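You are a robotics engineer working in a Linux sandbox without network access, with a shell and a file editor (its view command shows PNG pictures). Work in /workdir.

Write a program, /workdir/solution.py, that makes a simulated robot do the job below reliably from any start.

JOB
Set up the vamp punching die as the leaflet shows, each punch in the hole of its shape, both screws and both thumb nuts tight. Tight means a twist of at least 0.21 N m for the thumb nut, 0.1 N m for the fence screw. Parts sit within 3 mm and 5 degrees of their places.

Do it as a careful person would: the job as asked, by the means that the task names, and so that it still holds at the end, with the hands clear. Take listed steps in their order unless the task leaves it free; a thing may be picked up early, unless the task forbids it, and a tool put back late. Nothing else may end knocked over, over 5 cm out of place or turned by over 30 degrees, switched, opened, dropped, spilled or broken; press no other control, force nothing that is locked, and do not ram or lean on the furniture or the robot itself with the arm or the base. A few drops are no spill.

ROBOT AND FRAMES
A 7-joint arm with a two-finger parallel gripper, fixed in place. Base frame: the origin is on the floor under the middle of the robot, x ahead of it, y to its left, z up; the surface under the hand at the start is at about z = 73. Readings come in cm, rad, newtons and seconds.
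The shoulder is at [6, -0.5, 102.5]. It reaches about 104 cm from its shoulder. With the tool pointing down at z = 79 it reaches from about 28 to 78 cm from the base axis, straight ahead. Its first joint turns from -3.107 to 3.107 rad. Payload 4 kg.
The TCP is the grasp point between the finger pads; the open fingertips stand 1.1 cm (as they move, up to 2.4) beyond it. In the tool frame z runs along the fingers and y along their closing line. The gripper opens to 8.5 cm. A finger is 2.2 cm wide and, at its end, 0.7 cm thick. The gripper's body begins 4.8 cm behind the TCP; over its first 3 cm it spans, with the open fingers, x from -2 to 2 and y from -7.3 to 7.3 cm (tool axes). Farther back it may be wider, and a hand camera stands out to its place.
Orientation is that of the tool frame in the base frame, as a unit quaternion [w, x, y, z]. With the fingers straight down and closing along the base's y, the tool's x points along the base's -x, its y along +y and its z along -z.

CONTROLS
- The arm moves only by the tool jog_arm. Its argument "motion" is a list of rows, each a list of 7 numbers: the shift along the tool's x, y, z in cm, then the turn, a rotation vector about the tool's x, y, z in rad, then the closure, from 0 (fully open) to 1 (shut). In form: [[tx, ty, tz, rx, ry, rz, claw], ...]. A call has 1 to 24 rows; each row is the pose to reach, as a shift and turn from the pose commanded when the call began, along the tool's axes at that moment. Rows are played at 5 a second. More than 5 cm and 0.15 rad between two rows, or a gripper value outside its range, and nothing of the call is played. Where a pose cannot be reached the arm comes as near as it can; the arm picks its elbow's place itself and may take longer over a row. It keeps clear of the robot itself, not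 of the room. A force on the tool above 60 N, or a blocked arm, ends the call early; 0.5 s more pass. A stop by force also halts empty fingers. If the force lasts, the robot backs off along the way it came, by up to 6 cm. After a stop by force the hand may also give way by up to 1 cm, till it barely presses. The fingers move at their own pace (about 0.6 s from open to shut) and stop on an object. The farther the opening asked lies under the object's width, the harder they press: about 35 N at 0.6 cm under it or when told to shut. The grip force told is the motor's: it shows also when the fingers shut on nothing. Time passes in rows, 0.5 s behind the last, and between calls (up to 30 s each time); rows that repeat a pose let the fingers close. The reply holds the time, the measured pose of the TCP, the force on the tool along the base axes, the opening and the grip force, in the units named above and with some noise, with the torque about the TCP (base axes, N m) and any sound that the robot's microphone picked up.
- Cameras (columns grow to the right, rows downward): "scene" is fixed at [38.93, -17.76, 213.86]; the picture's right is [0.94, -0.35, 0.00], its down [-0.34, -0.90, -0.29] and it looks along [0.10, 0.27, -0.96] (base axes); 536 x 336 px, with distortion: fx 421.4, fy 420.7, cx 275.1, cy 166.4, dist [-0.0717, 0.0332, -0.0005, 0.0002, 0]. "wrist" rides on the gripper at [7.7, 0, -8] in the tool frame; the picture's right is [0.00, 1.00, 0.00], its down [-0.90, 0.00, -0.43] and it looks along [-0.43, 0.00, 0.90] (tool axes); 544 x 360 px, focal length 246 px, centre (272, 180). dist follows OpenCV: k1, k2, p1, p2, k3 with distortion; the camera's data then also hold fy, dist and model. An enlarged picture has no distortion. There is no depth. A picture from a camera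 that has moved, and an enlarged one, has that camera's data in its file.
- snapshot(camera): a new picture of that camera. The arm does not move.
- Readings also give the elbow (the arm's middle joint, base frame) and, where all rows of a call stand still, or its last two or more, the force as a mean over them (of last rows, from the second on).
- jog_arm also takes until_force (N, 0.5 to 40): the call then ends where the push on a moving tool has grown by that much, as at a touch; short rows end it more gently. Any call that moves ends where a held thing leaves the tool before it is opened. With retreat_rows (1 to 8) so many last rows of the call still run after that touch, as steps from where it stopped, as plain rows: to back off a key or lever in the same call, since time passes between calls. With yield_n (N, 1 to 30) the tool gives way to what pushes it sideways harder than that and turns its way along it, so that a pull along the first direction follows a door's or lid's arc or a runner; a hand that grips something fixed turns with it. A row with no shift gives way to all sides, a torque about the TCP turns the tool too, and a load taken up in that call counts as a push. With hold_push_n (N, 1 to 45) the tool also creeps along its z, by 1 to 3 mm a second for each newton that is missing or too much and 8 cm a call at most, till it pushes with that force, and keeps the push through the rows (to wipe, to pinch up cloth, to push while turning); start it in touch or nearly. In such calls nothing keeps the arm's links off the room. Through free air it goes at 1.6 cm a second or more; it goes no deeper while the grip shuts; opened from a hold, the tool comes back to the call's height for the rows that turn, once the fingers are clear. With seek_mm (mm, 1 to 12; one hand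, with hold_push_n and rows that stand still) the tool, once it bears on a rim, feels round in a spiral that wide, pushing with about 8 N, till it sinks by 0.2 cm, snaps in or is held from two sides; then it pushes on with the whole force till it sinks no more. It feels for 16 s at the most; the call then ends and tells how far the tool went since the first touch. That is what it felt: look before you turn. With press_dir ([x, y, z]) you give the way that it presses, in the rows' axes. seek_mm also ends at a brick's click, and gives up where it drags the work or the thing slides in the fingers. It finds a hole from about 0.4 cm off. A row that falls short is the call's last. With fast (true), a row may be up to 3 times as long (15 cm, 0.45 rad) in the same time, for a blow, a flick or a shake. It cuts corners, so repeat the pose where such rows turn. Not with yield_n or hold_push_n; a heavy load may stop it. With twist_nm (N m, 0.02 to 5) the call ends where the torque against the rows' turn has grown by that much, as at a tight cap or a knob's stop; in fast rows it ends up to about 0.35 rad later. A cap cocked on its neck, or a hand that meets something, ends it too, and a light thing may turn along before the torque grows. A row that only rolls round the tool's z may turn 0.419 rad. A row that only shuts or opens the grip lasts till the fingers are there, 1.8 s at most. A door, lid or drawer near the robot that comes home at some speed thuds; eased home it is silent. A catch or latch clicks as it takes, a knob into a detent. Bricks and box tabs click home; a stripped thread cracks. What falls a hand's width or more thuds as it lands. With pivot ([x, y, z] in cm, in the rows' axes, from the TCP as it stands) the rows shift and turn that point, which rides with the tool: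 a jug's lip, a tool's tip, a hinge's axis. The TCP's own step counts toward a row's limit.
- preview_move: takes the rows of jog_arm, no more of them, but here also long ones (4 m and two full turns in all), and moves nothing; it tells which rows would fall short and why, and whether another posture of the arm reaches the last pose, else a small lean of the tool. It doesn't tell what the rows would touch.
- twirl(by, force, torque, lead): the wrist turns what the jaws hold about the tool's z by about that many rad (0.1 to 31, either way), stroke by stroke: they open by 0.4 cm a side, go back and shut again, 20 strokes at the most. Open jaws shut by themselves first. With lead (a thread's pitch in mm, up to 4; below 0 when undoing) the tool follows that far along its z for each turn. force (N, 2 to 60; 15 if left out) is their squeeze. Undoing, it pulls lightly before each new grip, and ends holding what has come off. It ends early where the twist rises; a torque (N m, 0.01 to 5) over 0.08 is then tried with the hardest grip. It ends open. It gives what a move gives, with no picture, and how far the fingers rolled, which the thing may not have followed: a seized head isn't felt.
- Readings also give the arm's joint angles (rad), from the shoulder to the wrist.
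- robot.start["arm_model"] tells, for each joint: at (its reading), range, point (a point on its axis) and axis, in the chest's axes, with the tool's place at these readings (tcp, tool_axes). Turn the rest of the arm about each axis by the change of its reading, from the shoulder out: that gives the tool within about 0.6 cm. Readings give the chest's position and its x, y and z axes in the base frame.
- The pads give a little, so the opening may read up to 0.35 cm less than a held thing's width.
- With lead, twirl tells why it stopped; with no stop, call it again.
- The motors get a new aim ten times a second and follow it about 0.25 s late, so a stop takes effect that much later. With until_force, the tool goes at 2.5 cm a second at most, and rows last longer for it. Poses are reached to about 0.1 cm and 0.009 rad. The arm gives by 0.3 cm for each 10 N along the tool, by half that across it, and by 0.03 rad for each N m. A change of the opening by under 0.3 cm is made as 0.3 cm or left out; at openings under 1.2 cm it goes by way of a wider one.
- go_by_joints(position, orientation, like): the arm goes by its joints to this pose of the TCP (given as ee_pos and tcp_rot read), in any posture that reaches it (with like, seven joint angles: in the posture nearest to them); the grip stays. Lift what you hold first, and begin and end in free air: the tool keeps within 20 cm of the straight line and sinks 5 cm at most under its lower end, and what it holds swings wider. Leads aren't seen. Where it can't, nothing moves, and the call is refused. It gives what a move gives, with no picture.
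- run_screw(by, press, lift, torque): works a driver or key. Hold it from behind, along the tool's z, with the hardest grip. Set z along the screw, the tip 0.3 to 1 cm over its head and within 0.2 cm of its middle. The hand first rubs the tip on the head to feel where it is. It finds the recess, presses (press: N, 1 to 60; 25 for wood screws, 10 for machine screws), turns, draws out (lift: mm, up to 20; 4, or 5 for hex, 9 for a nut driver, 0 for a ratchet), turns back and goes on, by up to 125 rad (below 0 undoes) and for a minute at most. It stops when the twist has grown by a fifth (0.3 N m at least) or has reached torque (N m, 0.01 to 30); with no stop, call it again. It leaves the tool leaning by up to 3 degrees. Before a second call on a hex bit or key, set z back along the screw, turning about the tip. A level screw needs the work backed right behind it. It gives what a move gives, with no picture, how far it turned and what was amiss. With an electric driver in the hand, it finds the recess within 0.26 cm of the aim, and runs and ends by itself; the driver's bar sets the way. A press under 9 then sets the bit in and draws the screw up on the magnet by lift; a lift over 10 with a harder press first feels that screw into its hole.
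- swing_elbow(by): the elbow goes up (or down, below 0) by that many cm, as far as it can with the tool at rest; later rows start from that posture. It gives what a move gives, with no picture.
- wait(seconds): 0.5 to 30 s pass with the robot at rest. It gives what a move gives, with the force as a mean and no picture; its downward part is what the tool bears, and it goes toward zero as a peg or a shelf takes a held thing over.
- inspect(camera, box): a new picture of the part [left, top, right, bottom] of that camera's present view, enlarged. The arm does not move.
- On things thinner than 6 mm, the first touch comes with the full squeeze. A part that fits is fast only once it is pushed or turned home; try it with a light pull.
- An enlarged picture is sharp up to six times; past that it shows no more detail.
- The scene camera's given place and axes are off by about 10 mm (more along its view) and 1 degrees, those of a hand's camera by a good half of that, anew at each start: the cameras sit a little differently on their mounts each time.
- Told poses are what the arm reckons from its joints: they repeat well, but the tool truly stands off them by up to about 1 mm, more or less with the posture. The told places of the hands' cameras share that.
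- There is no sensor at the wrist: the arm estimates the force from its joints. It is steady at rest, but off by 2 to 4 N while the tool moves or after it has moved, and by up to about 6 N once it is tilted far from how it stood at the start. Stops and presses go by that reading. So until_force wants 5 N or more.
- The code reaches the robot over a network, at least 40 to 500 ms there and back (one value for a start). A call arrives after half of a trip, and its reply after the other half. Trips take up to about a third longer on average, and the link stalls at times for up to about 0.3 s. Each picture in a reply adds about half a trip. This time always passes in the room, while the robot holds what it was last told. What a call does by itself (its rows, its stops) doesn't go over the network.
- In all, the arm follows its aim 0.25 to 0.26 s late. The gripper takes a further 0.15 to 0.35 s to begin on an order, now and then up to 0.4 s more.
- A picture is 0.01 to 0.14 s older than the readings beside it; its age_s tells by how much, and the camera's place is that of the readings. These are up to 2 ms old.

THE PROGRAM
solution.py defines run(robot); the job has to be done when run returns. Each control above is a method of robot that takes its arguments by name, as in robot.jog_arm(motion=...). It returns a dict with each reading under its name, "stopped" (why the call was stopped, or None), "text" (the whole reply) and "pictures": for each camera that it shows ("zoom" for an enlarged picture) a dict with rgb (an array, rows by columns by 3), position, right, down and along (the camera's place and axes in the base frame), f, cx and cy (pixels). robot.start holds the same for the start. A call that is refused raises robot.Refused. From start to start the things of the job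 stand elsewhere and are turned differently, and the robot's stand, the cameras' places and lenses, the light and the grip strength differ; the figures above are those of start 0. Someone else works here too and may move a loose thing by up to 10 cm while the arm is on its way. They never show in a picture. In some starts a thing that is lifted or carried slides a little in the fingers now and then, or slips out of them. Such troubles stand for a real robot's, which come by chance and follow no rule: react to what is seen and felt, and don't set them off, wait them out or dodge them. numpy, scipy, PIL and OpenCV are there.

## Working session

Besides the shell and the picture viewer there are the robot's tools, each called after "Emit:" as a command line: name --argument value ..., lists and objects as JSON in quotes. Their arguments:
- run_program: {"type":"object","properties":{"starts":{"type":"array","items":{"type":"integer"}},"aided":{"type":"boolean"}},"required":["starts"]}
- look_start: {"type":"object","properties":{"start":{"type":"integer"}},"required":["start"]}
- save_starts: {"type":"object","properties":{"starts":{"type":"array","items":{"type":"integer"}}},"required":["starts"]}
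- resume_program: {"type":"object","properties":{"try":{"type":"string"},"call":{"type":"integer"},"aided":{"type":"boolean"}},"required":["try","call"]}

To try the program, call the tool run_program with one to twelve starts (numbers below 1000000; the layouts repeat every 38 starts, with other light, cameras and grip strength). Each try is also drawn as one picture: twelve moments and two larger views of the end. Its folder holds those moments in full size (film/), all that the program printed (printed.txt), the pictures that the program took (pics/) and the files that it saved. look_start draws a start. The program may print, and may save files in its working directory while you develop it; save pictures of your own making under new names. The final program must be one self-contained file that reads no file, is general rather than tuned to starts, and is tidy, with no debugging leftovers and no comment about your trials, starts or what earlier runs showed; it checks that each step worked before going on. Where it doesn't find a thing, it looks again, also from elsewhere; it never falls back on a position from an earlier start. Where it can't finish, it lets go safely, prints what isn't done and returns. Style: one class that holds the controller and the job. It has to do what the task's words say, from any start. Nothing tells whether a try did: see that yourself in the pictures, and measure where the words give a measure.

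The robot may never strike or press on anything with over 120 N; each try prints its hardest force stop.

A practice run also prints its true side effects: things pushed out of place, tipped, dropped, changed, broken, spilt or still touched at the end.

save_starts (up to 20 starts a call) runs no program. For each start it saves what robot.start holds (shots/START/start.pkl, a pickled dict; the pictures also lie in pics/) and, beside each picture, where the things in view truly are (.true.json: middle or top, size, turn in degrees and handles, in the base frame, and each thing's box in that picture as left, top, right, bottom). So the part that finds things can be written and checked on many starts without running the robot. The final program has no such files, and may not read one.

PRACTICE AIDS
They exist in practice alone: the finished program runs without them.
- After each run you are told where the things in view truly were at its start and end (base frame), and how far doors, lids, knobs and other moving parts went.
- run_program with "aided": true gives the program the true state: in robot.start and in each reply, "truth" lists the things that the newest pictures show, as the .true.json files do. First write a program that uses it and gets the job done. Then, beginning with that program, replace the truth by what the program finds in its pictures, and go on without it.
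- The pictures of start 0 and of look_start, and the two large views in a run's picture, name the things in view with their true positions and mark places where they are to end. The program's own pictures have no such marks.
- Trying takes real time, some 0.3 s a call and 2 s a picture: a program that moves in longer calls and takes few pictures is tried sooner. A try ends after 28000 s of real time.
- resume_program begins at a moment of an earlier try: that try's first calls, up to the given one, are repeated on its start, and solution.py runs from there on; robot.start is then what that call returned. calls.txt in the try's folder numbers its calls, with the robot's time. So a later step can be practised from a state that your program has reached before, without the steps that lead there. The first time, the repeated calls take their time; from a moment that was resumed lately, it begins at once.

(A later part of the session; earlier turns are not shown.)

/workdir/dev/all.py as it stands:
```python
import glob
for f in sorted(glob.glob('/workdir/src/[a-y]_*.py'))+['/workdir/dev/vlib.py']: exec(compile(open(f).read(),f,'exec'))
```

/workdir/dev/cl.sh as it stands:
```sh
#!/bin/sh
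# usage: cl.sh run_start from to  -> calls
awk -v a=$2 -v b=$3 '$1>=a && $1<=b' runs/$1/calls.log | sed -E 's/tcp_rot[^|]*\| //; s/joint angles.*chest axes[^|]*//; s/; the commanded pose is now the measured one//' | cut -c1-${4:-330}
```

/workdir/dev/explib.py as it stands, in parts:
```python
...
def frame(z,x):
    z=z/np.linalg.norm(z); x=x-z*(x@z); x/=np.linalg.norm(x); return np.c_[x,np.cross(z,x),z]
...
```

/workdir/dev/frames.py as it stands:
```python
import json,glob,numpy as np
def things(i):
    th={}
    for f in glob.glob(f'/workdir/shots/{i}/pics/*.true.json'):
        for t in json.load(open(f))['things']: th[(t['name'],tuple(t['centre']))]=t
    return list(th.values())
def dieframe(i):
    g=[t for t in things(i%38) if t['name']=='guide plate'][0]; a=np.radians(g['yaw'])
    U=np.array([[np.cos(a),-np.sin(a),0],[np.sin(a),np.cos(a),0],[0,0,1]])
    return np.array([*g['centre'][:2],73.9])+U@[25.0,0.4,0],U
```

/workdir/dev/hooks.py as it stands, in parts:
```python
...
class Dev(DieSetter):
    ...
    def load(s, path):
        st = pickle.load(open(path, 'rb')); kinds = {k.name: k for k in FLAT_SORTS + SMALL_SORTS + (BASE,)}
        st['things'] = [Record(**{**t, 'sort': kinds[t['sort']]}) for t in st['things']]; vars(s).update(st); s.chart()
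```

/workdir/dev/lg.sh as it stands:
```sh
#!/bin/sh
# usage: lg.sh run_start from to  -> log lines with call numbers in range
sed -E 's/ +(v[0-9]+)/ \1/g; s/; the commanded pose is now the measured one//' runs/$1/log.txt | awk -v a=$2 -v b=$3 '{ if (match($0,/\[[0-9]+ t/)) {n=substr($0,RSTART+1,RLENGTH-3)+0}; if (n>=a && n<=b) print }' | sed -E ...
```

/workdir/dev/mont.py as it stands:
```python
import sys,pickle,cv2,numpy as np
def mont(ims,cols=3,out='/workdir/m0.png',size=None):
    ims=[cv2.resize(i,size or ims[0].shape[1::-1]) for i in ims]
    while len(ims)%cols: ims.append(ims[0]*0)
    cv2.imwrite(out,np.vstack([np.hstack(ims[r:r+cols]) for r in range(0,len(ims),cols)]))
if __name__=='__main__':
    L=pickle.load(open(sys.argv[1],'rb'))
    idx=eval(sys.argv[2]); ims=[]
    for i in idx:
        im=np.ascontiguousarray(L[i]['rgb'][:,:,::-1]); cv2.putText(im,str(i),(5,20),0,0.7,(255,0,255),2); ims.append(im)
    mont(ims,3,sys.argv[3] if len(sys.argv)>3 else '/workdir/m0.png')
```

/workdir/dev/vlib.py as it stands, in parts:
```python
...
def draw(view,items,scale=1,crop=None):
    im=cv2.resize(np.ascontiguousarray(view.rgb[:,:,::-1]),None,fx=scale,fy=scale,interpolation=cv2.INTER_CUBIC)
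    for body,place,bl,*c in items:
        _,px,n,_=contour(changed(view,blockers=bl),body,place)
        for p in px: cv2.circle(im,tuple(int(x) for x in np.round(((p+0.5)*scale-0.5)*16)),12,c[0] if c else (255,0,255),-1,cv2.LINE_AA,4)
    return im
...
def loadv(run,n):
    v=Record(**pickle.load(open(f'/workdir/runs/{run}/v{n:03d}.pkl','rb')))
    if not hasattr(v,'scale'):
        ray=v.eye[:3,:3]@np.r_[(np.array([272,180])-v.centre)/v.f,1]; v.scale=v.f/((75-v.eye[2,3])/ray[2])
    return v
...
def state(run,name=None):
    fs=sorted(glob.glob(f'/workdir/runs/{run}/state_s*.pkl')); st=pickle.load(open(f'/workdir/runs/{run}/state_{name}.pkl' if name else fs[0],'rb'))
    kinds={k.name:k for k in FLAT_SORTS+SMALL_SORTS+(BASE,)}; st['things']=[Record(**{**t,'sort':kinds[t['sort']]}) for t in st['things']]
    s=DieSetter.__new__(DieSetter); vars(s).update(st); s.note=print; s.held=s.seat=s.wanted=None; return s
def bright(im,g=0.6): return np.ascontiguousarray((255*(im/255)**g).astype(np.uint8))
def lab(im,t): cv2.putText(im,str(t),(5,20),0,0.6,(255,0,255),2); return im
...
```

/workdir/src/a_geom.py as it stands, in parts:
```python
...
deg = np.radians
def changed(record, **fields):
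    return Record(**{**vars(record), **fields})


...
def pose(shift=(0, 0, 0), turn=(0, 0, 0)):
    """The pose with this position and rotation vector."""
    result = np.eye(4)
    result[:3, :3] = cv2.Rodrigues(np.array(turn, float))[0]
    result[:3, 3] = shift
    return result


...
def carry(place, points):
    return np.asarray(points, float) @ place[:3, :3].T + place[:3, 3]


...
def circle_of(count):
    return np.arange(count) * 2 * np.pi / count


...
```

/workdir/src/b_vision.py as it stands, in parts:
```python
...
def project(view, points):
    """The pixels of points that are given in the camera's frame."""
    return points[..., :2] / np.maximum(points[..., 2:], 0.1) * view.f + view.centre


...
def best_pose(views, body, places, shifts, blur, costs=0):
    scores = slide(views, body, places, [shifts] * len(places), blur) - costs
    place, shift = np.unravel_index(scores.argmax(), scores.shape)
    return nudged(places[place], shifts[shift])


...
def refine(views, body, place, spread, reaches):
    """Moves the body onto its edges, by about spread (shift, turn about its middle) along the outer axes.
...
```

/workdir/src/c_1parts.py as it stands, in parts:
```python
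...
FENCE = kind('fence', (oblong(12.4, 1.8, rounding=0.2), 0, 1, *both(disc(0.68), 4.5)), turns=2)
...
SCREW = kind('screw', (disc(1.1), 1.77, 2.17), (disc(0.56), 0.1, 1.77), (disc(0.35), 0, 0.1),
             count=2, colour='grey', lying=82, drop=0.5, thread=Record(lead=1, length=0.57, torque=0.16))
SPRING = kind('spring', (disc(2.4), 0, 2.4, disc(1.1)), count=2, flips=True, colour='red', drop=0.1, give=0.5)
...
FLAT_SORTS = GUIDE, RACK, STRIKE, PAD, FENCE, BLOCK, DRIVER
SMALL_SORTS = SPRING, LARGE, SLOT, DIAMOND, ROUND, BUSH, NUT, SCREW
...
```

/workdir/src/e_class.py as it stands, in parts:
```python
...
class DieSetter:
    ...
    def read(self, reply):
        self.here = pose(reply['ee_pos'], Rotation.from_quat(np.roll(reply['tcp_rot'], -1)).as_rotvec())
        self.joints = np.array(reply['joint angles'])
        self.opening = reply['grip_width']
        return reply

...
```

```bash
cd /workdir; export OPENBLAS_NUM_THREADS=1; python -c "
exec(open('dev/all.py').read())
ims=[]
for run,ns,u in (('021_start4',[50,51,52],4.5),('021_start11',[46,47,48],-4.5),('021_start11',[49,50,51],-4.5)):
  s=state(run)
  for n in ns:
    v=loadv(run,n)
    im=draw(changed(v,rgb=bright(v.rgb,0.8)),[(SCREW.body,inv(v.eye)@s.frame@pose((u,-3.7,1.43)),[]),(FENCE.body,inv(v.eye)@s.frame@pose((0,-3.7,1.6)),[],(0,255,0))],1)
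    ims.append(lab(im,n))
mont(ims,3)"
```

```text
(no output)
```

View /workdir/m0.png

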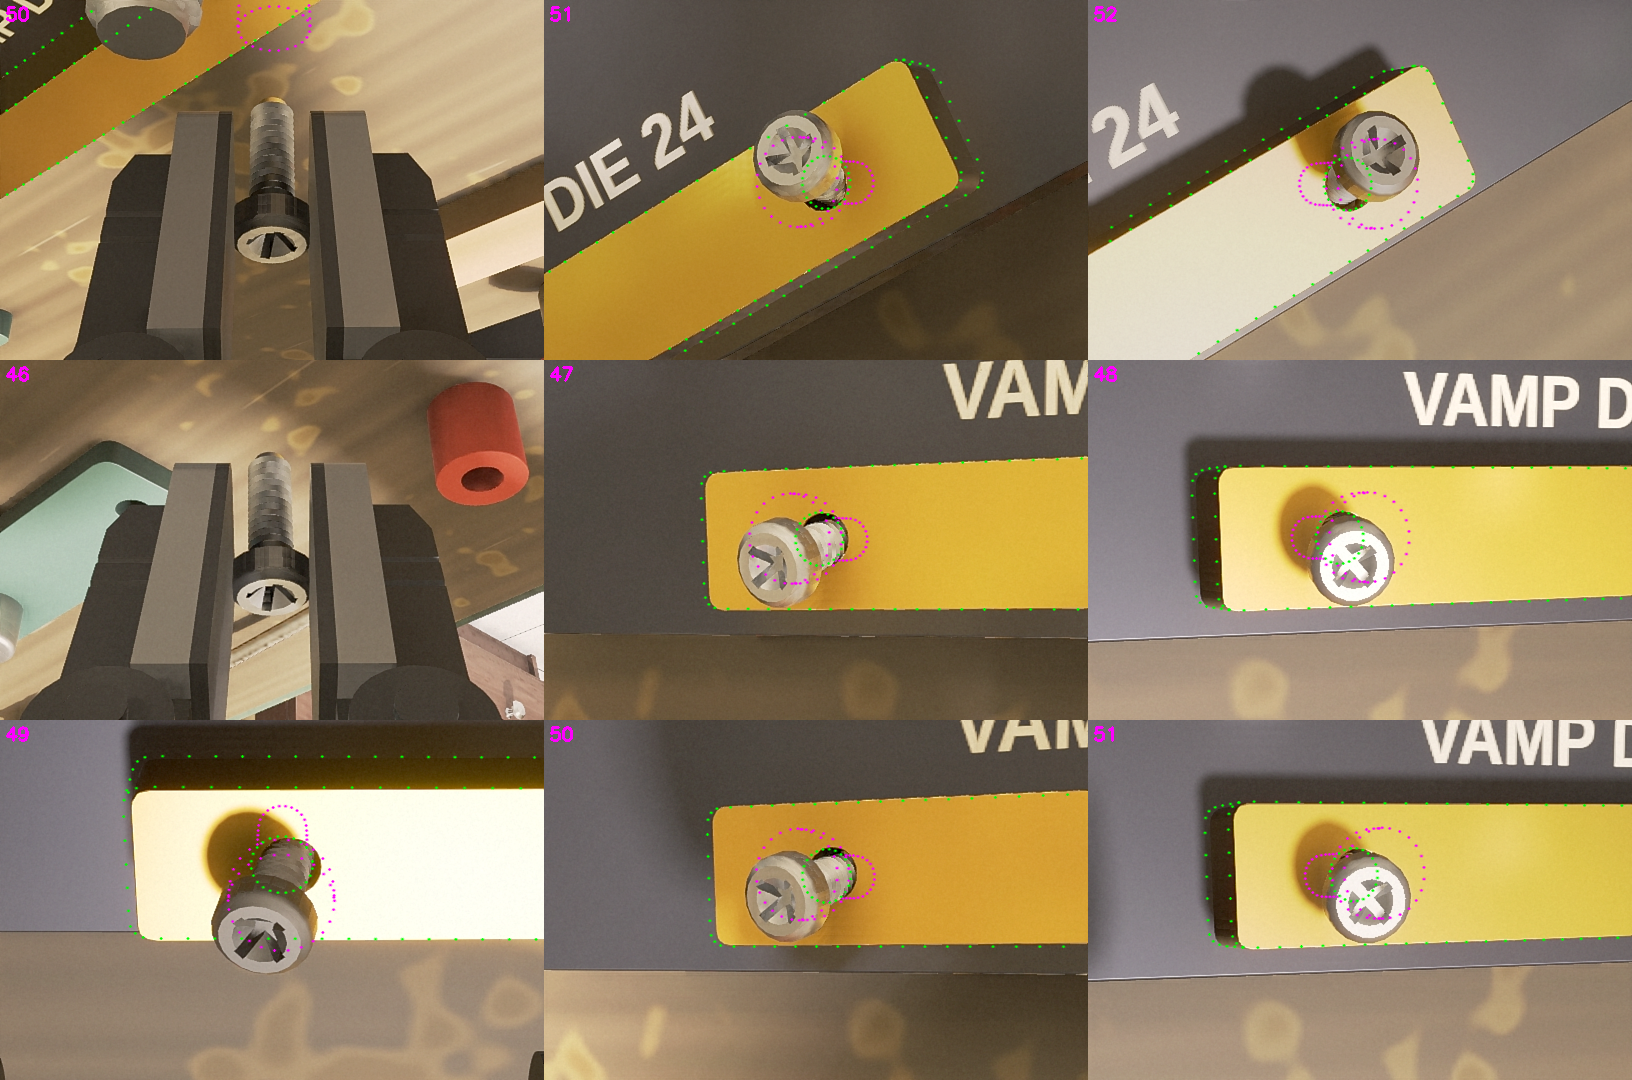

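```bash
cd /workdir; F='found (guide|rack|strike|pad|fence|screw block|screwdriver|spring|large|slot|diamond|round|bush|thumb)'; dev/lg.sh 021_start10 55 215 150 | grep -v -E "$F" | sed -E 's/ \[[ -][0-9]\.[0-9 .-]{38,}\]?$//'; echo; dev/lg.sh 021_start13 55 203 150 | grep -v -E "$F" | sed -E 's/ \[[ -][0-9]\.[0-9 .-]{38,}\]?$//'
```

```text
[57 t106] found screw [0.515 0.485 0.35  0.255 0.228 0.221 0.216 0.215 0.195 0.193 0.077]
[57 t106] ['screw[-10.81 5.89 0.22 t82 h-179.3]', 'screw[13.73 -11.30 0.25 t82 h170.9]']
[57 t106] STATE s1 call 57
 v27 v28[61 t144] examine fence [0.618 0.619] [-10.22 12.99 -0.06 t0 h-0.4] was [-10.21 13.02 0.08 t0 h-0.3]
[61 t144] drag [-10.01 13.14 3.65 t12 h89.9] [ 1.417 -2.119  0.   ]
 v29 v30[69 t163] examine fence [0.159 0.257] [-8.96 11.38 -0.03 t2 h-1.7] was [-8.81 10.88 0.00 t0 h-0.4]
[69 t163] SETBACK the fence is not where it was
[106 t221] found screw [0.514 0.489 0.358 0.333 0.324 0.298 0.284 0.223 0.19  0.183]
[106 t221] ['screw[-10.82 5.84 0.23 t82 h177.0]', 'screw[13.72 -11.34 0.20 t81 h168.8]']
[106 t221] STATE s2 call 106
 v49 v50[110 t259] examine fence [0.655 0.655] [-8.99 11.11 -0.03 t1 h174.8] was [-9.00 11.17 -0.01 t0 h174.8]
[110 t259] plan fence [2.922] 1.7999999999999998 0.35 seat
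 v51[112 t265] last look 0.65 [-0.011 -0.012  0.   ] tool [-5.00 10.75 2.74 t0 h174.8]
[115 t272] gripped 0.03 1.8 1.8
 v52[120 t283] in hand 0.69 0.06 [ 0.005 -0.013 -0.005] [-0.001  0.008 -0.002] 1.8
[121 t287] put 0.07 [-3.98 -3.71 4.36 t0 h-0.1]
 v53 v54[128 t300] examine fence [0.627 0.627] [0.00 -3.63 1.58 t0 h-179.8] was [-0.00 -3.70 1.60 t0 h180.0]
[128 t300] STATE 1 call 128
 v55 v56[132 t308] examine screw [0.469 0.469 0.468] [-10.85 5.76 0.22 t80 h175.3] was [-10.82 5.84 0.23 t82 h177.0]
[132 t308] plan screw [0.397] 1.1 0.35 [-37.71 -16.67 0.29 t82 h-48.6]
 v57[134 t332] last look 0.42 [ 0.011  0.017 -0.   ] tool [-12.71 5.90 2.70 t2 h175.4]
[137 t340] gripped -0.0 1.08 1.1
 v58[140 t345] in hand 0.25 0.04 [ 0.028 -0.016  0.018] [0.    0.005 0.001] 1.08
[141 t349] put 0.06 [-39.15 -17.93 2.69 t0 h-138.5]
 v59 v60[149 t364] examine screw [0.461 0.461 0.459] [13.70 -11.37 0.22 t81 h169.9] was [13.72 -11.34 0.20 t81 h168.8]
[149 t364] plan screw [1.78] 1.1 0.35 [36.33 -16.57 0.29 t82 h49.4]
 v61[151 t394] last look 0.46 [ 0.017 -0.023 -0.   ] tool [12.59 -11.19 2.67 t2 h-9.8]
[154 t401] gripped -0.0 1.05 1.1
 v62[158 t411] in hand 0.3 0.03 [ 0.024 -0.009  0.008] [ 0.    -0.006 -0.001] 1.05
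[159 t414] put 0.04 [37.27 -17.36 2.68 t0 h139.4]
 v63 v64[165 t428] examine screw [0.556 0.556 0.564] [-37.74 -16.65 0.23 t80 h-138.1] was [-37.71 -16.67 0.29 t82 h41.4]
[165 t428] plan screw [1.557] 1.1 0.35 seat
 v65[168 t444] last look 0.43 [-0.021 -0.037  0.   ] tool [-40.28 -18.82 2.35 t58 h40.4]
[171 t451] gripped 0.03 1.05 1.1
 v66[175 t461] in hand 0.42 0.05 [-0.003  0.021 -0.012] [-0.002  0.02   0.001] 1.05
[176 t466] put 0.69 [-3.40 -2.57 5.53 t24 h45.0]
[177 t470] sought -0.26 [ 0.159  0.081 -0.262]
 v67 v68[184 t483] examine screw [0.057 0.492] [-4.81 -4.28 1.41 t1 h-134.9] was [-4.50 -3.70 1.43 t0 h-135.0]
[184 t483] plan screw [0.089] 1.1 0.35 seat
 v69[186 t492] last look 0.2 [-0.019  0.005  0.   ] tool [-4.78 -4.29 5.38 t0 h90.1]
[186 t492] SETBACK the screw has moved
 v70 v71[191 t501] examine screw [0.42  0.39  0.292] [-4.80 -4.32 1.39 t1 h-135.0] was [-4.78 -4.29 1.41 t0 h-134.9]
[191 t501] plan screw [0.089] 1.1 0.35 seat
 v72[193 t517] last look 0.22 [-0.026  0.012  0.   ] tool [-4.78 -4.31 5.36 t0 h90.0]
[193 t517] SETBACK the screw has moved
 v73 v74[198 t526] examine screw [0.442 0.442 0.227] [-4.82 -4.32 1.42 t1 h-135.1] was [-4.78 -4.31 1.39 t0 h-135.0]
[198 t526] plan screw [0.089] 1.1 0.35 seat
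 v75[200 t539] last look 0.26 [-0.034  0.026  0.   ] tool [-4.76 -4.31 5.39 t0 h89.9]
[203 t546] gripped -0.01 1.12 1.1
 v76[206 t550] in hand 0.08 0.06 [ 0.019 -0.005  0.007] [-0.001 -0.017 -0.   ] 1.12
[207 t554] put 0.51 [-4.49 -3.79 5.91 t1 h90.0]
[208 t563] sought -0.83 [ 0.03   0.339 -0.825]
 v77 v78[214 t573] examine screw [-0.099  0.276  0.322] [-5.69 -4.59 4.77 t1 h-134.1] was [-4.50 -3.70 1.43 t0 h-90.0]
[214 t573] SETBACK the screw is not where it was

[62 t84] found screw [0.505 0.497 0.293 0.233 0.222 0.204 0.202 0.062]
[62 t84] ['screw[13.10 -15.02 0.20 t81 h-38.0]', 'screw[-13.61 -3.97 0.21 t82 h80.7]']
[62 t84] STATE s1 call 62
 v27 v28[66 t120] examine fence [0.755 0.755] [13.61 6.72 -0.03 t0 h87.2] was [13.60 6.72 0.02 t0 h87.2]
[66 t120] plan fence [2.62] 1.7999999999999998 0.35 seat
 v29[68 t125] last look 0.62 [-0.022 -0.014  0.   ] tool [13.81 10.71 2.74 t0 h87.2]
[71 t131] gripped -0.04 1.78 1.8
 v30[75 t138] in hand 0.67 0.05 [-0.011  0.016  0.001] [ 0.     0.003 -0.004] 1.78
[76 t141] put 0.01 [4.02 -3.70 4.33 t0 h-0.2]
 v31 v32[82 t151] examine fence [0.687 0.687] [0.04 -3.73 1.59 t1 h179.9] was [0.00 -3.70 1.60 t0 h180.0]
[82 t151] STATE 1 call 82
 v33 v34[87 t160] examine screw [0.543 0.507 0.52 ] [-13.64 -3.93 0.17 t82 h81.1] was [-13.61 -3.97 0.21 t82 h80.7]
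[87 t160] plan screw [1.93] 1.1 0.35 [-37.57 8.01 0.29 t82 h-60.6]
 v35[89 t182] last look 0.45 [-0.022 -0.036  0.   ] tool [-12.91 -2.13 2.79 t8 h77.5]
[92 t188] gripped 0.04 1.08 1.1
 v36[96 t196] in hand 0.37 0.04 [-0.02   0.021  0.008] [-0.     0.009 -0.001] 1.08
[97 t199] put 0.03 [-39.28 7.03 2.80 t0 h-150.6]
 v37 v38[104 t213] examine screw [0.515 0.515 0.524] [13.13 -15.06 0.20 t81 h-34.6] was [13.10 -15.02 0.20 t81 h-38.0]
[104 t213] plan screw [2.268] 1.1 0.35 seat
 v39[107 t226] last look 0.42 [ 0.019 -0.033 -0.   ] tool [15.65 -16.89 2.68 t51 h-36.3]
[110 t232] gripped 0.05 1.05 1.1
 v40[115 t242] in hand 0.31 1.31 [-0.992  0.005  0.792] [ 0.    -0.165  0.   ] 1.05
[118 t249] put 0.04 [-2.50 -4.53 6.30 t39 h157.5]
 v41 v42[125 t260] examine screw [0.002 0.194 0.233] [-6.02 -4.72 2.14 t17 h90.5] was [-4.50 -3.70 1.43 t0 h-22.5]
[125 t260] SETBACK the screw is not where it was
[165 t310] found screw [0.501 0.292 0.286 0.284 0.271 0.269 0.253 0.118]
[165 t310] ['screw[-37.79 8.12 0.20 t79 h-148.4]', 'screw?[24.04 9.16 0.17 t60 h175.7]', 'screw?[-4.02 -11.06 0.13 t58 h24.5]']
[165 t310] STATE s2 call 165
 v61 v62[169 t348] examine screw [0.581 0.586 0.595] [-37.73 8.08 0.24 t82 h-149.9] was [-37.79 8.12 0.20 t79 h-148.4]
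[169 t348] plan screw [1.598] 1.1 0.35 seat
 v63[173 t366] last look 0.49 [0.005 0.015 0.   ] tool [-40.65 6.38 2.30 t59 h30.2]
[176 t371] gripped -0.02 1.05 1.1
 v64[180 t380] in hand 0.27 0.05 [0.022 0.006 0.013] [-0.001 -0.012  0.   ] 1.05
[181 t383] put 0.64 [-5.06 -2.36 5.61 t22 h112.5]
[182 t395] sought -0.45 [ 0.563  0.151 -0.447]
 v65 v66[189 t407] examine screw [-0.015  0.38   0.495] [-4.43 -5.16 1.61 t20 h45.5] was [-4.50 -3.70 1.43 t0 h-67.5]
[189 t407] plan screw [0.321] 1.1 0.35 seat
 v67[192 t423] last look 0.23 [ 0.004 -0.031 -0.   ] tool [-4.02 -4.73 5.36 t2 h-133.8]
[192 t423] SETBACK the screw has moved
 v68 v69[198 t434] examine screw [0.408 0.432 0.409] [-4.44 -5.20 1.67 t20 h45.4] was [-4.43 -5.16 1.51 t20 h45.8]
[198 t434] plan screw [0.226] 1.1 0.35 seat
 v70[200 t449] last look 0.29 [ 0.041 -0.012  0.   ] tool [-3.86 -4.57 5.51 t5 h47.2]
[202 t454] SETBACK the fingers meet something over the screw
```

```bash
cd /workdir; export OPENBLAS_NUM_THREADS=1; python -c "
exec(open('dev/all.py').read())
ims=[]
for run,ns,u in (('021_start10',[66,67,68,76,77,78],-4.5),('021_start13',[39,40,41,64,65,66],-4.5)):
  s=state(run)
  for n in ns:
    v=loadv(run,n)
    im=draw(changed(v,rgb=bright(v.rgb,0.8)),[(SCREW.body,inv(v.eye)@s.frame@pose((u,-3.7,1.43)),[]),(FENCE.body,inv(v.eye)@s.frame@pose((0,-3.7,1.6)),[],(0,255,0))],1)
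    ims.append(lab(im,n))
mont(ims,3)"; dev/cl.sh 021_start10 175 178 330;  dev/cl.sh 021_start13 180 183 330
```

```text
176 jog_arm 13 {'until_force': 12} time_s: 466.3 | ee_pos: [45.04, 43.31, 80.12] | force: [0.6, 0.6, 0.9] | moment: [-0.11, 0.2, 0.11] | grip_width: 1.08 | finger_force: 32.4 | | stopped in row 12: the force on the tool changed by as much as was asked; the commanded pose now lies on the row's line, as far along as the tool got
177 jog_arm 3 {'hold_push_n': 10, 'seek_mm': 5, 'press_dir': [0.4051594310216292, -0.002371577098771249, 0.9142429715760982]} time_s: 470.2 | ee_pos: [45.15, 43.48, 79.17] | force: [-0.4, -1.2, 1.2] | mean force: [-0.37, -0.91, 6.45] | moment: [0.21, 0.0, -0.19] | grip_width: 1.08 | finger_force: 32.8 | | stopped in row 3: it sa
178 jog_arm 1 {} time_s: 471.7 | ee_pos: [45.16, 43.47, 79.15] | force: [-0.8, 0.3, 0.5] | mean force: [-0.68, -0.14, 0.78] | moment: [0.19, 0.04, -0.02] | grip_width: 1.83 | finger_force: 0.1 | 
181 jog_arm 11 {'until_force': 12} time_s: 383.1 | ee_pos: [47.72, -4.33, 80.2] | force: [1.4, -0.4, 1.7] | moment: [0.11, 0.12, -0.08] | grip_width: 1.05 | finger_force: 32.3 | | stopped in row 10: the force on the tool changed by as much as was asked; the commanded pose now lies on the row's line, as far along as the tool got
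182 jog_arm 3 {'hold_push_n': 10, 'seek_mm': 5, 'press_dir': [0.3720134983127109, 0.002087739032621397, 0.9282249718785152]} time_s: 395.2 | ee_pos: [48.21, -4.28, 79.11] | force: [0.5, -0.5, 1.8] | mean force: [0.49, -1.02, 9.26] | moment: [0.05, -0.13, -0.04] | grip_width: 1.05 | finger_force: 32.0 | | stopped in row 3: it san
183 jog_arm 1 {} time_s: 396.7 | ee_pos: [48.21, -4.28, 79.11] | force: [0.3, -0.7, 1.2] | mean force: [0.46, -0.57, 1.23] | moment: [0.03, -0.16, -0.03] | grip_width: 1.75 | finger_force: 0.2 | 
```

View /workdir/m0.png

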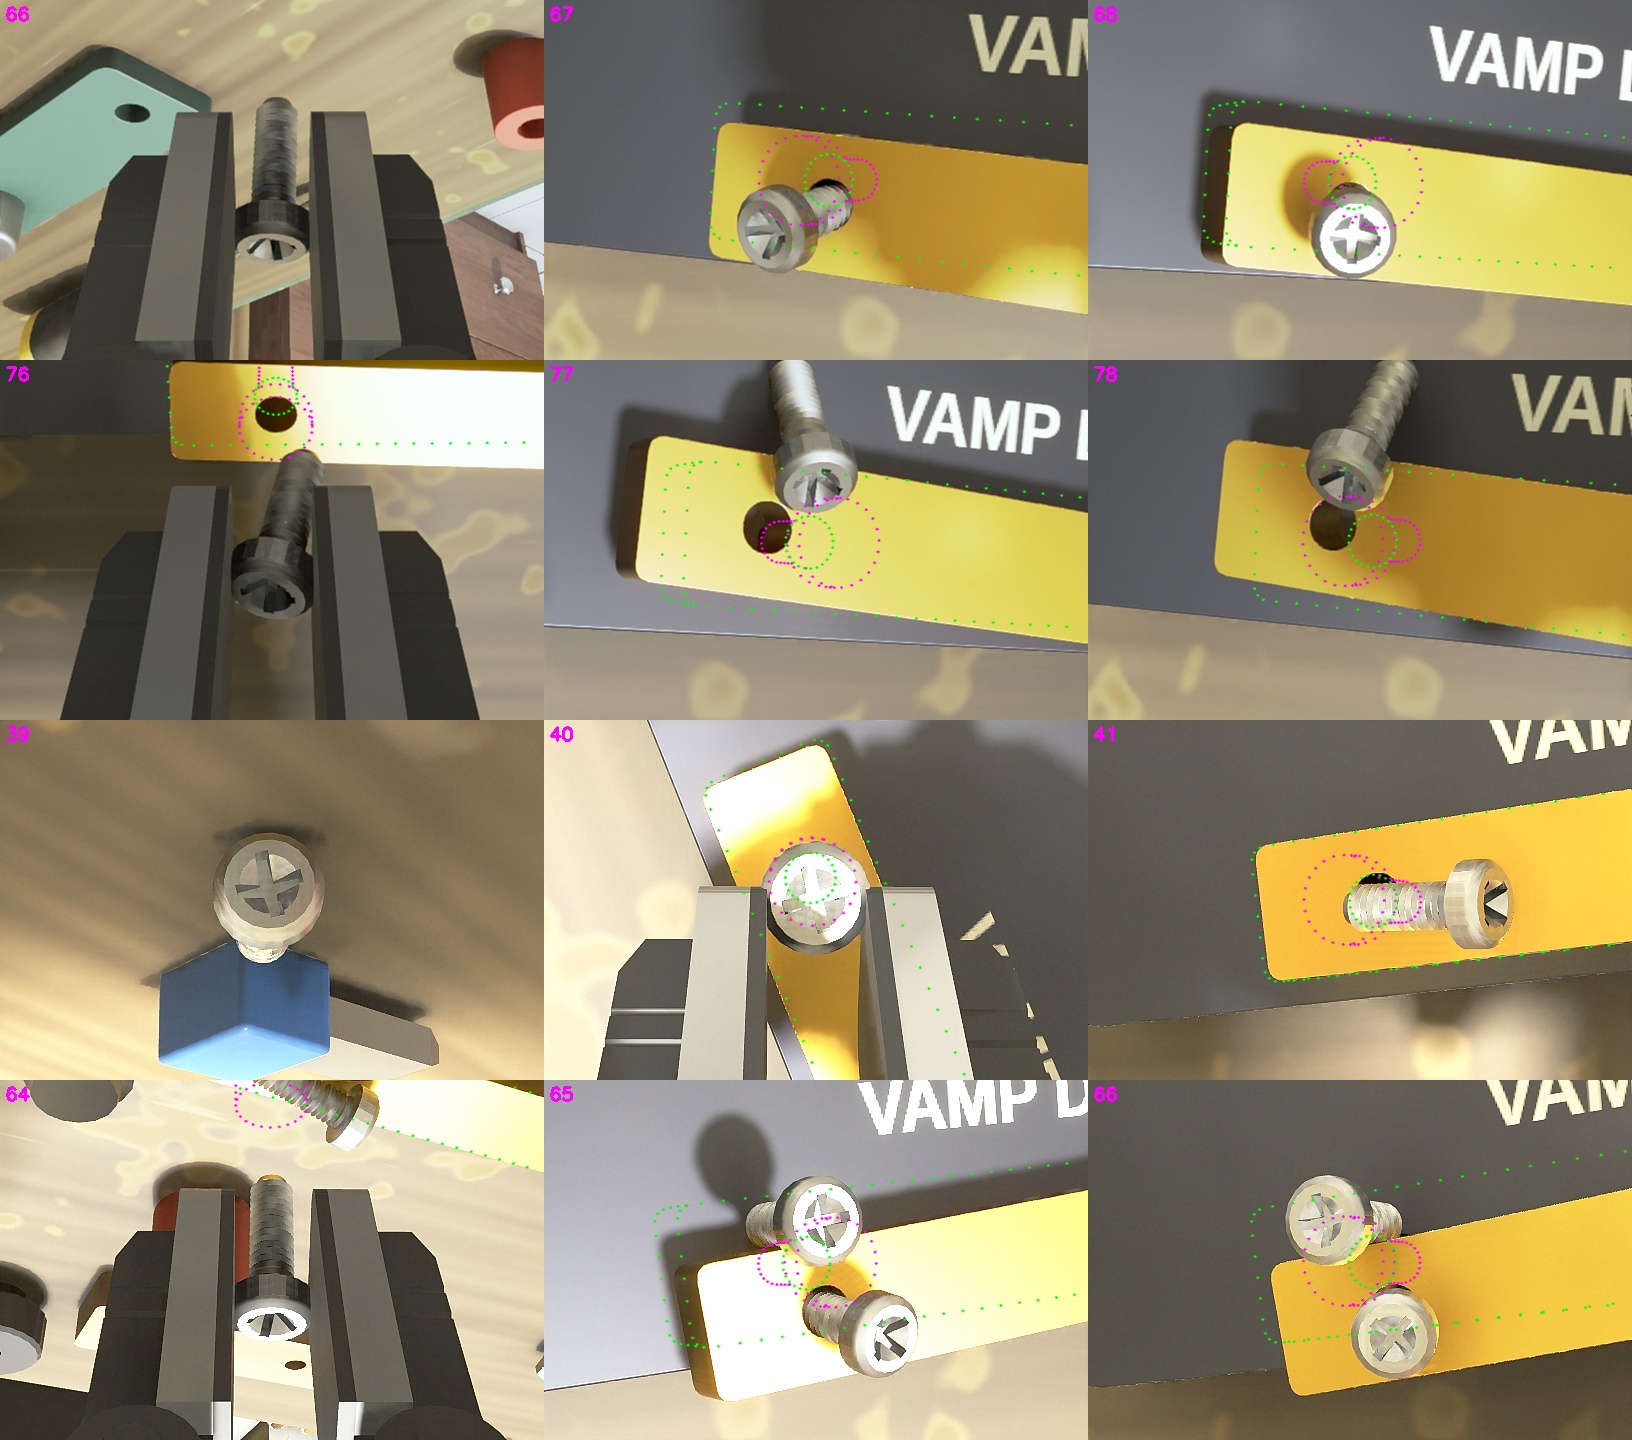

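```bash
cd /workdir; export OPENBLAS_NUM_THREADS=1; cat > dev/mk_hand.py <<'EOF'
exec(open('/workdir/dev/all.py').read())
import re
kinds={k.name:k for k in FLAT_SORTS+SMALL_SORTS}
out=[]
for st in map(int,sys.argv[1].split(',')):
    run=f'021_start{st}'; s=state(run); L=open(f'/workdir/runs/{run}/log.txt').read().split('\n'); seen={}
    for i,l in enumerate(L):
        if '] in hand' not in l or 'gripped' not in L[i-1] or 'last look' not in L[i-2] or 'plan' not in L[i-3] or 'examine' not in L[i-4]: continue
        name=re.search(r'plan (.*?) \[',L[i-3])[1]; k=kinds[name]; seen[name]=seen.get(name,0)+1
        if k is SPRING and seen[name]>3: continue
        num=lambda t:[float(a) for a in re.findall(r'-?\d+\.\d*(?:e-?\d+)?',t)]
        ex=[int(x) for x in re.findall(r'v(\d+)',L[i-4])][-2:]; ll=int(re.search(r'v(\d+)\[',L[i-2])[1]); ih=int(re.search(r'v(\d+)\[',l)[1])
        m=re.search(r'\[(\S+) (\S+) (\S+) t(\d+) h(\S+)\] was',L[i-4]); p=np.array([float(m[j]) for j in (1,2,3)]); tilt,h=float(m[4]),float(m[5])
        V=[loadv(run,n) for n in ex+[ll]]
        if k.colour:
            cands=[]
            for t in ({tilt,180-tilt} if tilt>20 else {0}):
                for hd in (circle_of(24) if tilt>20 else [0]):
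                    for sp in (circle_of(16 if tilt<=20 else 4) if k.turns else [0]):
                        cands.append(s.frame@pose(p,Z*(hd+(deg(h) if tilt<=20 else 0)))@pose(turn=Y*deg(t))@pose(turn=Z*sp))
            if k.flips and tilt<20: cands.append(cands[0]@pose(turn=Y*np.pi))
            T=best_pose(V[:2],k.body,cands,np.zeros((1,3)),0.12)
        else: T=s.frame@pose(p,Z*deg(h))
        sup,T=refine(V,k.body,T,(.1,.1,.1,.1,.1,.1) if tilt>20 else (.1,.1,.05,0,0,.1),(.25,.15,.1,.08))
        m=re.search(r'last look \S+ \[(.*?)\] tool \[(\S+) (\S+) (\S+) t',L[i-2]); corr=num(m[1]); tp=carry(s.frame,[float(m[j]) for j in (2,3,4)])
        tool=V[2].eye@inv(s.mount); tool[:3,3]=tp+corr
        v=loadv(run,ih); now=v.eye@inv(s.mount); x=num(l.split('in hand')[1])
        out.append(dict(run=run,n=ih,name=name,expected=inv(tool)@T,mount=s.mount,g0=-tool[2,:3],g1=-now[2,:3],sup=sup,logged=x,seat=L[i-3].endswith('seat'),width=num(L[i-1].split('gripped')[1])[2],after=[a.split('] ',1)[-1][:40] for a in L[i+1:i+3]]))
    print(st,len(out),flush=True)
pickle.dump(out,open(f'/workdir/dev/hand_{sys.argv[2]}.pkl','wb'))
EOF
(python dev/mk_hand.py 0,2,3,4,7,9 a & python dev/mk_hand.py 10,11,13,14,16,19 b; wait) 2>&1 | tail -5
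```

```text
7 103
14 106
9 125
16 138
19 168
```

```bash
cd /workdir; export OPENBLAS_NUM_THREADS=1; cat >> dev/vlib.py <<'EOF'
KINDS=lambda: {k.name:k for k in FLAT_SORTS+SMALL_SORTS}
def hands(name=None):
    H=[Record(**h) for f in 'ab' for h in pickle.load(open(f'/workdir/dev/hand_{f}.pkl','rb'))]
    H=[h for h in H if name is None or h.name.startswith(name)]
    for h in H: h.view=changed(loadv(h.run,h.n),eye=h.mount); h.sort=KINDS()[h.name]; h.tag=h.run[9:]+'/%d'%h.n
    return H
def tile(v,items,T,k,size=300,g=0.75,r=None):
    c=project(v,carry(inv(v.eye)@T,k.body.middle)); half=(r or k.body.radius+0.5)*v.f/carry(inv(v.eye)@T,k.body.middle)[2]
    sc=size/2/half; M=np.array([[sc,0,size/2-sc*c[0]],[0,sc,size/2-sc*c[1]]])
    w=changed(v,rgb=bright(cv2.warpAffine(v.rgb,M,(size,size),flags=cv2.INTER_CUBIC),g),f=v.f*sc,centre=(v.centre-c)*sc+size/2)
    return draw(w,[(b,inv(v.eye)@P_,v.blockers,*col) for b,P_,*col in items])
EOF
python -c "
exec(open('dev/all.py').read())
ims=[]
for h in hands():
    if h.logged[1]>0.3 and h.sort.colour and h.sort is not SPRING:
        print(h.tag,h.name,'%.2f'%h.sup,np.array(h.logged)[[0,2,4,6]],'g0',h.g0[[0,2]].round(2),'g1',h.g1[[0,2]].round(2),h.after[0])
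        ims.append(lab(tile(h.view,[(h.sort.body,h.expected)],h.expected,h.sort,270),h.tag))
mont(ims,6)"
```

```text
2/121 slot punch 0.61 [ 0.7   -0.482  0.601  0.002] g0 [0.63 0.78] g1 [-0.79  0.61] put -0.0 [3.11 -2.10 8.54 t52 h90.0] [ 0
2/139 round punch 0.76 [0.38  0.001 1.352 0.253] g0 [0.24 0.97] g1 [-0.86  0.5 ] put 0.74 [3.62 1.82 9.17 t46 h45.0] [ 0.
3/36 screw 0.40 [ 0.38  -0.167  0.012  0.17 ] g0 [0.02 1.  ] g1 [0.01 1.  ] put -0.05 [34.18 -12.80 2.96 t10 h144.7]
3/125 diamond punch 0.73 [ 0.42  -0.273  0.669  0.105] g0 [-0.26  0.97] g1 [-0.26  0.97] put -0.05 [-1.66 2.93 8.71 t9 h135.0] [ 
3/189 slot punch 0.72 [ 0.71  -0.086  0.505  0.062] g0 [0.52 0.86] g1 [-0.87  0.5 ] put -0.09 [-3.10 -2.19 8.02 t56 h90.0] [
3/279 thumb nut 0.62 [ 0.4   -0.159  0.243  0.064] g0 [-0.  1.] g1 [-0.  1.] put 0.35 [-8.40 1.85 11.04 t4 h90.0] [ 0
3/283 thumb nut 0.40 [ 0.39  -0.86   0.004 -0.61 ] g0 [0.01 1.  ] g1 [-0.  1.] SETBACK the thumb nut has slid in the fi
3/338 thumb nut 0.48 [ 0.45  -0.452  1.039  0.142] g0 [0.5  0.87] g1 [-0.87  0.5 ] put 0.48 [-34.54 -16.61 3.51 t52 h36.2] 
3/367 thumb nut 0.52 [ 0.33  -0.305  0.245  0.033] g0 [-0.  1.] g1 [-0.  1.] put 0.23 [8.40 1.89 10.67 t2 h90.0] [0.6
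7/199 diamond punch 0.75 [ 0.54  -0.387  0.487  0.031] g0 [-0.  1.] g1 [-0.  1.] put 1.26 [-1.12 3.18 8.27 t2 h45.0] [ 0.
7/267 thumb nut 0.55 [ 0.34  -0.32  -0.116  0.032] g0 [-0.  1.] g1 [-0.  1.] put 0.31 [-8.40 1.90 10.69 t2 h90.0] [ 0
7/291 thumb nut 0.43 [ 0.36  -0.286  0.243  0.033] g0 [0. 1.] g1 [-0.  1.] put 0.06 [-21.34 5.91 3.42 t2 h96.3] [ 0
7/295 thumb nut 0.55 [ 0.42  -0.334  0.349  0.031] g0 [-0.  1.] g1 [0. 1.] put 0.01 [-8.39 1.94 11.53 t2 h90.0] [ 0
7/325 thumb nut 0.53 [ 0.41  -0.443  0.354  0.032] g0 [-0.  1.] g1 [-0.  1.] put 0.02 [-8.39 2.05 11.53 t2 h90.0] [ 0
7/349 thumb nut 0.47 [ 0.44  -0.429  0.349  0.024] g0 [-0.  1.] g1 [-0.  1.] put 0.03 [-21.37 6.13 3.03 t1 h96.3] [ 0
7/361 thumb nut 0.61 [ 0.47  -0.296  0.368  0.033] g0 [-0.  1.] g1 [-0.  1.] put 0.3 [-8.40 1.89 10.79 t2 h90.0] [ 0.
9/165 diamond punch 0.77 [ 0.42  -0.457  0.833  0.082] g0 [-0.25  0.97] g1 [-0.26  0.97] put 0.81 [-0.93 3.40 9.15 t10 h45.1] [ 0
11/42 screw 0.43 [ 0.26   0.026 -0.878  0.597] g0 [-0.13  0.99] g1 [-0.12  0.99] put 0.8 [37.06 -17.37 1.86 t27 h134.3] [
11/182 slot punch 0.69 [ 0.62  -0.372  0.295 -0.03 ] g0 [0.01 1.  ] g1 [0. 1.] put -0.01 [29.72 -14.33 3.11 t2 h116.7] 
11/186 slot punch 0.64 [ 0.74  -0.391  0.432 -0.026] g0 [0.49 0.87] g1 [-0.87  0.5 ] put 0.8 [3.13 -2.35 8.03 t61 h89.8] [ 0.
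11/236 thumb nut 0.55 [ 0.43  -0.072  0.259  0.085] g0 [0.01 1.  ] g1 [0. 1.] put 0.46 [-8.39 1.79 10.68 t5 h90.0] [ 0
13/40 screw 0.46 [ 0.31  -0.992  0.792 -0.165] g0 [0.77 0.63] g1 [-0.5   0.87] put 0.04 [-2.50 -4.53 6.30 t39 h157.5] [
13/174 slot punch 0.70 [ 0.51  -0.353  0.456 -0.016] g0 [0.15 0.99] g1 [0.13 0.99] put -0.01 [36.08 -11.40 3.34 t7 h-52.5] 
13/230 thumb nut 0.63 [ 0.51  -0.36   0.468  0.003] g0 [0.26 0.97] g1 [0.26 0.97] put 0.03 [35.24 -9.80 3.18 t15 h37.4] [-
13/234 thumb nut 0.61 [ 0.4   -0.32   0.354  0.035] g0 [0. 1.] g1 [-0.  1.] put 0.22 [-8.39 1.93 11.15 t2 h90.0] [-0
13/268 thumb nut 0.62 [ 0.5   -0.321  0.821  0.195] g0 [0.52 0.85] g1 [-0.87  0.5 ] put -0.09 [-38.71 3.78 3.35 t49 h29.9] [
13/272 thumb nut 0.65 [ 0.37  -0.208  0.239  0.038] g0 [0. 1.] g1 [-0.  1.] put 0.32 [-8.40 1.82 11.04 t2 h90.0] [ 0
13/321 thumb nut 0.62 [ 0.4   -0.152  0.114  0.072] g0 [0. 1.] g1 [0. 1.] put 0.0 [-8.41 1.89 11.41 t4 h90.0] [ 0.
13/375 thumb nut 0.59 [ 0.54  -0.33   0.463 -0.014] g0 [-0.  1.] g1 [0. 1.] put 0.03 [35.50 -10.24 3.27 t1 h-27.6] [
13/379 thumb nut 0.55 [ 0.46  -0.487  0.594  0.012] g0 [0. 1.] g1 [0. 1.] put -0.03 [35.61 -9.52 3.36 t1 h37.4] [-
13/383 thumb nut 0.60 [ 0.48  -0.342  0.46  -0.007] g0 [-0.01  1.  ] g1 [-0.  1.] put 0.01 [34.87 -9.42 3.26 t0 h102.4] [-
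13/387 thumb nut 0.50 [ 0.55  -0.36   0.463 -0.003] g0 [0.01 1.  ] g1 [0. 1.] put 0.01 [35.48 -9.61 3.26 t0 h37.4] [-0
13/391 thumb nut 0.57 [ 0.59  -0.091  0.157 -0.075] g0 [-0.03  1.  ] g1 [0. 1.] put 0.01 [35.21 -10.09 3.03 t4 h-27.6] [
13/395 thumb nut 0.55 [ 0.5   -0.334  0.475 -0.009] g0 [0.01 1.  ] g1 [0. 1.] put 0.04 [35.45 -9.64 3.28 t1 h37.4] [-0
14/36 screw 0.49 [ 0.23  -0.443  0.125  0.002] g0 [-0.76  0.65] g1 [0.5  0.87] put -0.01 [-2.38 -3.71 5.42 t30 h0.0] [ 
14/109 diamond punch 0.72 [ 0.38  -0.824  0.051 -0.176] g0 [-0.5   0.87] g1 [-0.5   0.87] put 1.17 [-0.70 2.00 8.26 t40 h135.0] [-
14/114 diamond punch 0.60 [ 0.54  -0.338 -0.124  0.011] g0 [-0.87  0.48] g1 [0.5  0.87] SETBACK the diamond punch has slid in th
14/119 diamond punch 0.53 [ 0.52  -0.466  0.227  0.007] g0 [-0.87  0.49] g1 [0.5  0.86] put 1.53 [0.17 1.16 7.84 t30 h-45.0] [ 0
14/189 thumb nut 0.65 [ 0.42  -0.343  0.344  0.034] g0 [-0.  1.] g1 [0. 1.] put 0.18 [-8.40 1.95 11.14 t2 h90.0] [ 0
14/234 thumb nut 0.46 [ 0.43  -0.212  0.463  0.062] g0 [0. 1.] g1 [0. 1.] put -0.05 [-8.40 1.89 10.88 t4 h90.0] [ 
14/262 thumb nut 0.61 [ 0.44  -0.183  0.241  0.064] g0 [-0.  1.] g1 [-0.  1.] put 0.34 [-8.40 1.87 11.04 t4 h90.0] [ 0
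14/320 thumb nut 0.40 [ 0.35  -0.089  0.604  0.071] g0 [0. 1.] g1 [-0.  1.] put -0.05 [8.52 1.79 11.28 t4 h67.5] [ 0
14/344 thumb nut 0.56 [ 0.39  -0.073  0.126  0.075] g0 [0. 1.] g1 [-0.  1.] put 1.95 [8.50 1.77 10.93 t4 h67.5] [ 0.
16/192 round punch 0.75 [ 0.28  -0.807  0.45  -0.077] g0 [-0.5   0.86] g1 [-0.5   0.87] put 0.9 [4.05 2.57 8.70 t34 h22.5] [ 0.1
16/224 thumb nut 0.47 [ 0.53  -0.736  0.015 -0.556] g0 [-0.  1.] g1 [0. 1.] SETBACK the thumb nut has slid in the fi
16/249 thumb nut 0.55 [ 0.59  -0.028  0.231  0.08 ] g0 [-0.13  0.99] g1 [-0.13  0.99] put 0.01 [26.31 -12.12 3.05 t3 h34.9] [-
16/253 thumb nut 0.63 [ 0.49  -0.183  0.249  0.047] g0 [0. 1.] g1 [0. 1.] put 1.3 [-8.28 1.80 11.05 t3 h67.5] [-0.
16/304 thumb nut 0.62 [ 0.46  -0.298  0.359  0.041] g0 [0. 1.] g1 [0.01 1.  ] put 1.73 [-8.24 1.89 11.16 t2 h67.5] [-0
16/308 thumb nut 0.43 [ 0.52  -0.251  0.236  0.116] g0 [-0.11  0.99] g1 [-0.  1.] put 0.53 [-8.19 2.00 10.63 t7 h67.5] [-0
16/312 thumb nut 0.43 [ 0.48  -0.194  0.22   0.069] g0 [-0.17  0.99] g1 [0. 1.] put 0.55 [-8.25 1.84 10.64 t4 h67.5] [-0
16/340 thumb nut 0.50 [ 0.46  -0.365  0.358  0.002] g0 [0.   0.99] g1 [0. 1.] put 0.01 [8.54 1.85 11.80 t0 h67.5] [-0.
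19/323 thumb nut 0.42 [0.44  0.037 0.33  0.254] g0 [-0.  1.] g1 [-0.  1.] put -0.03 [8.65 2.08 10.69 t15 h67.5] [-
```

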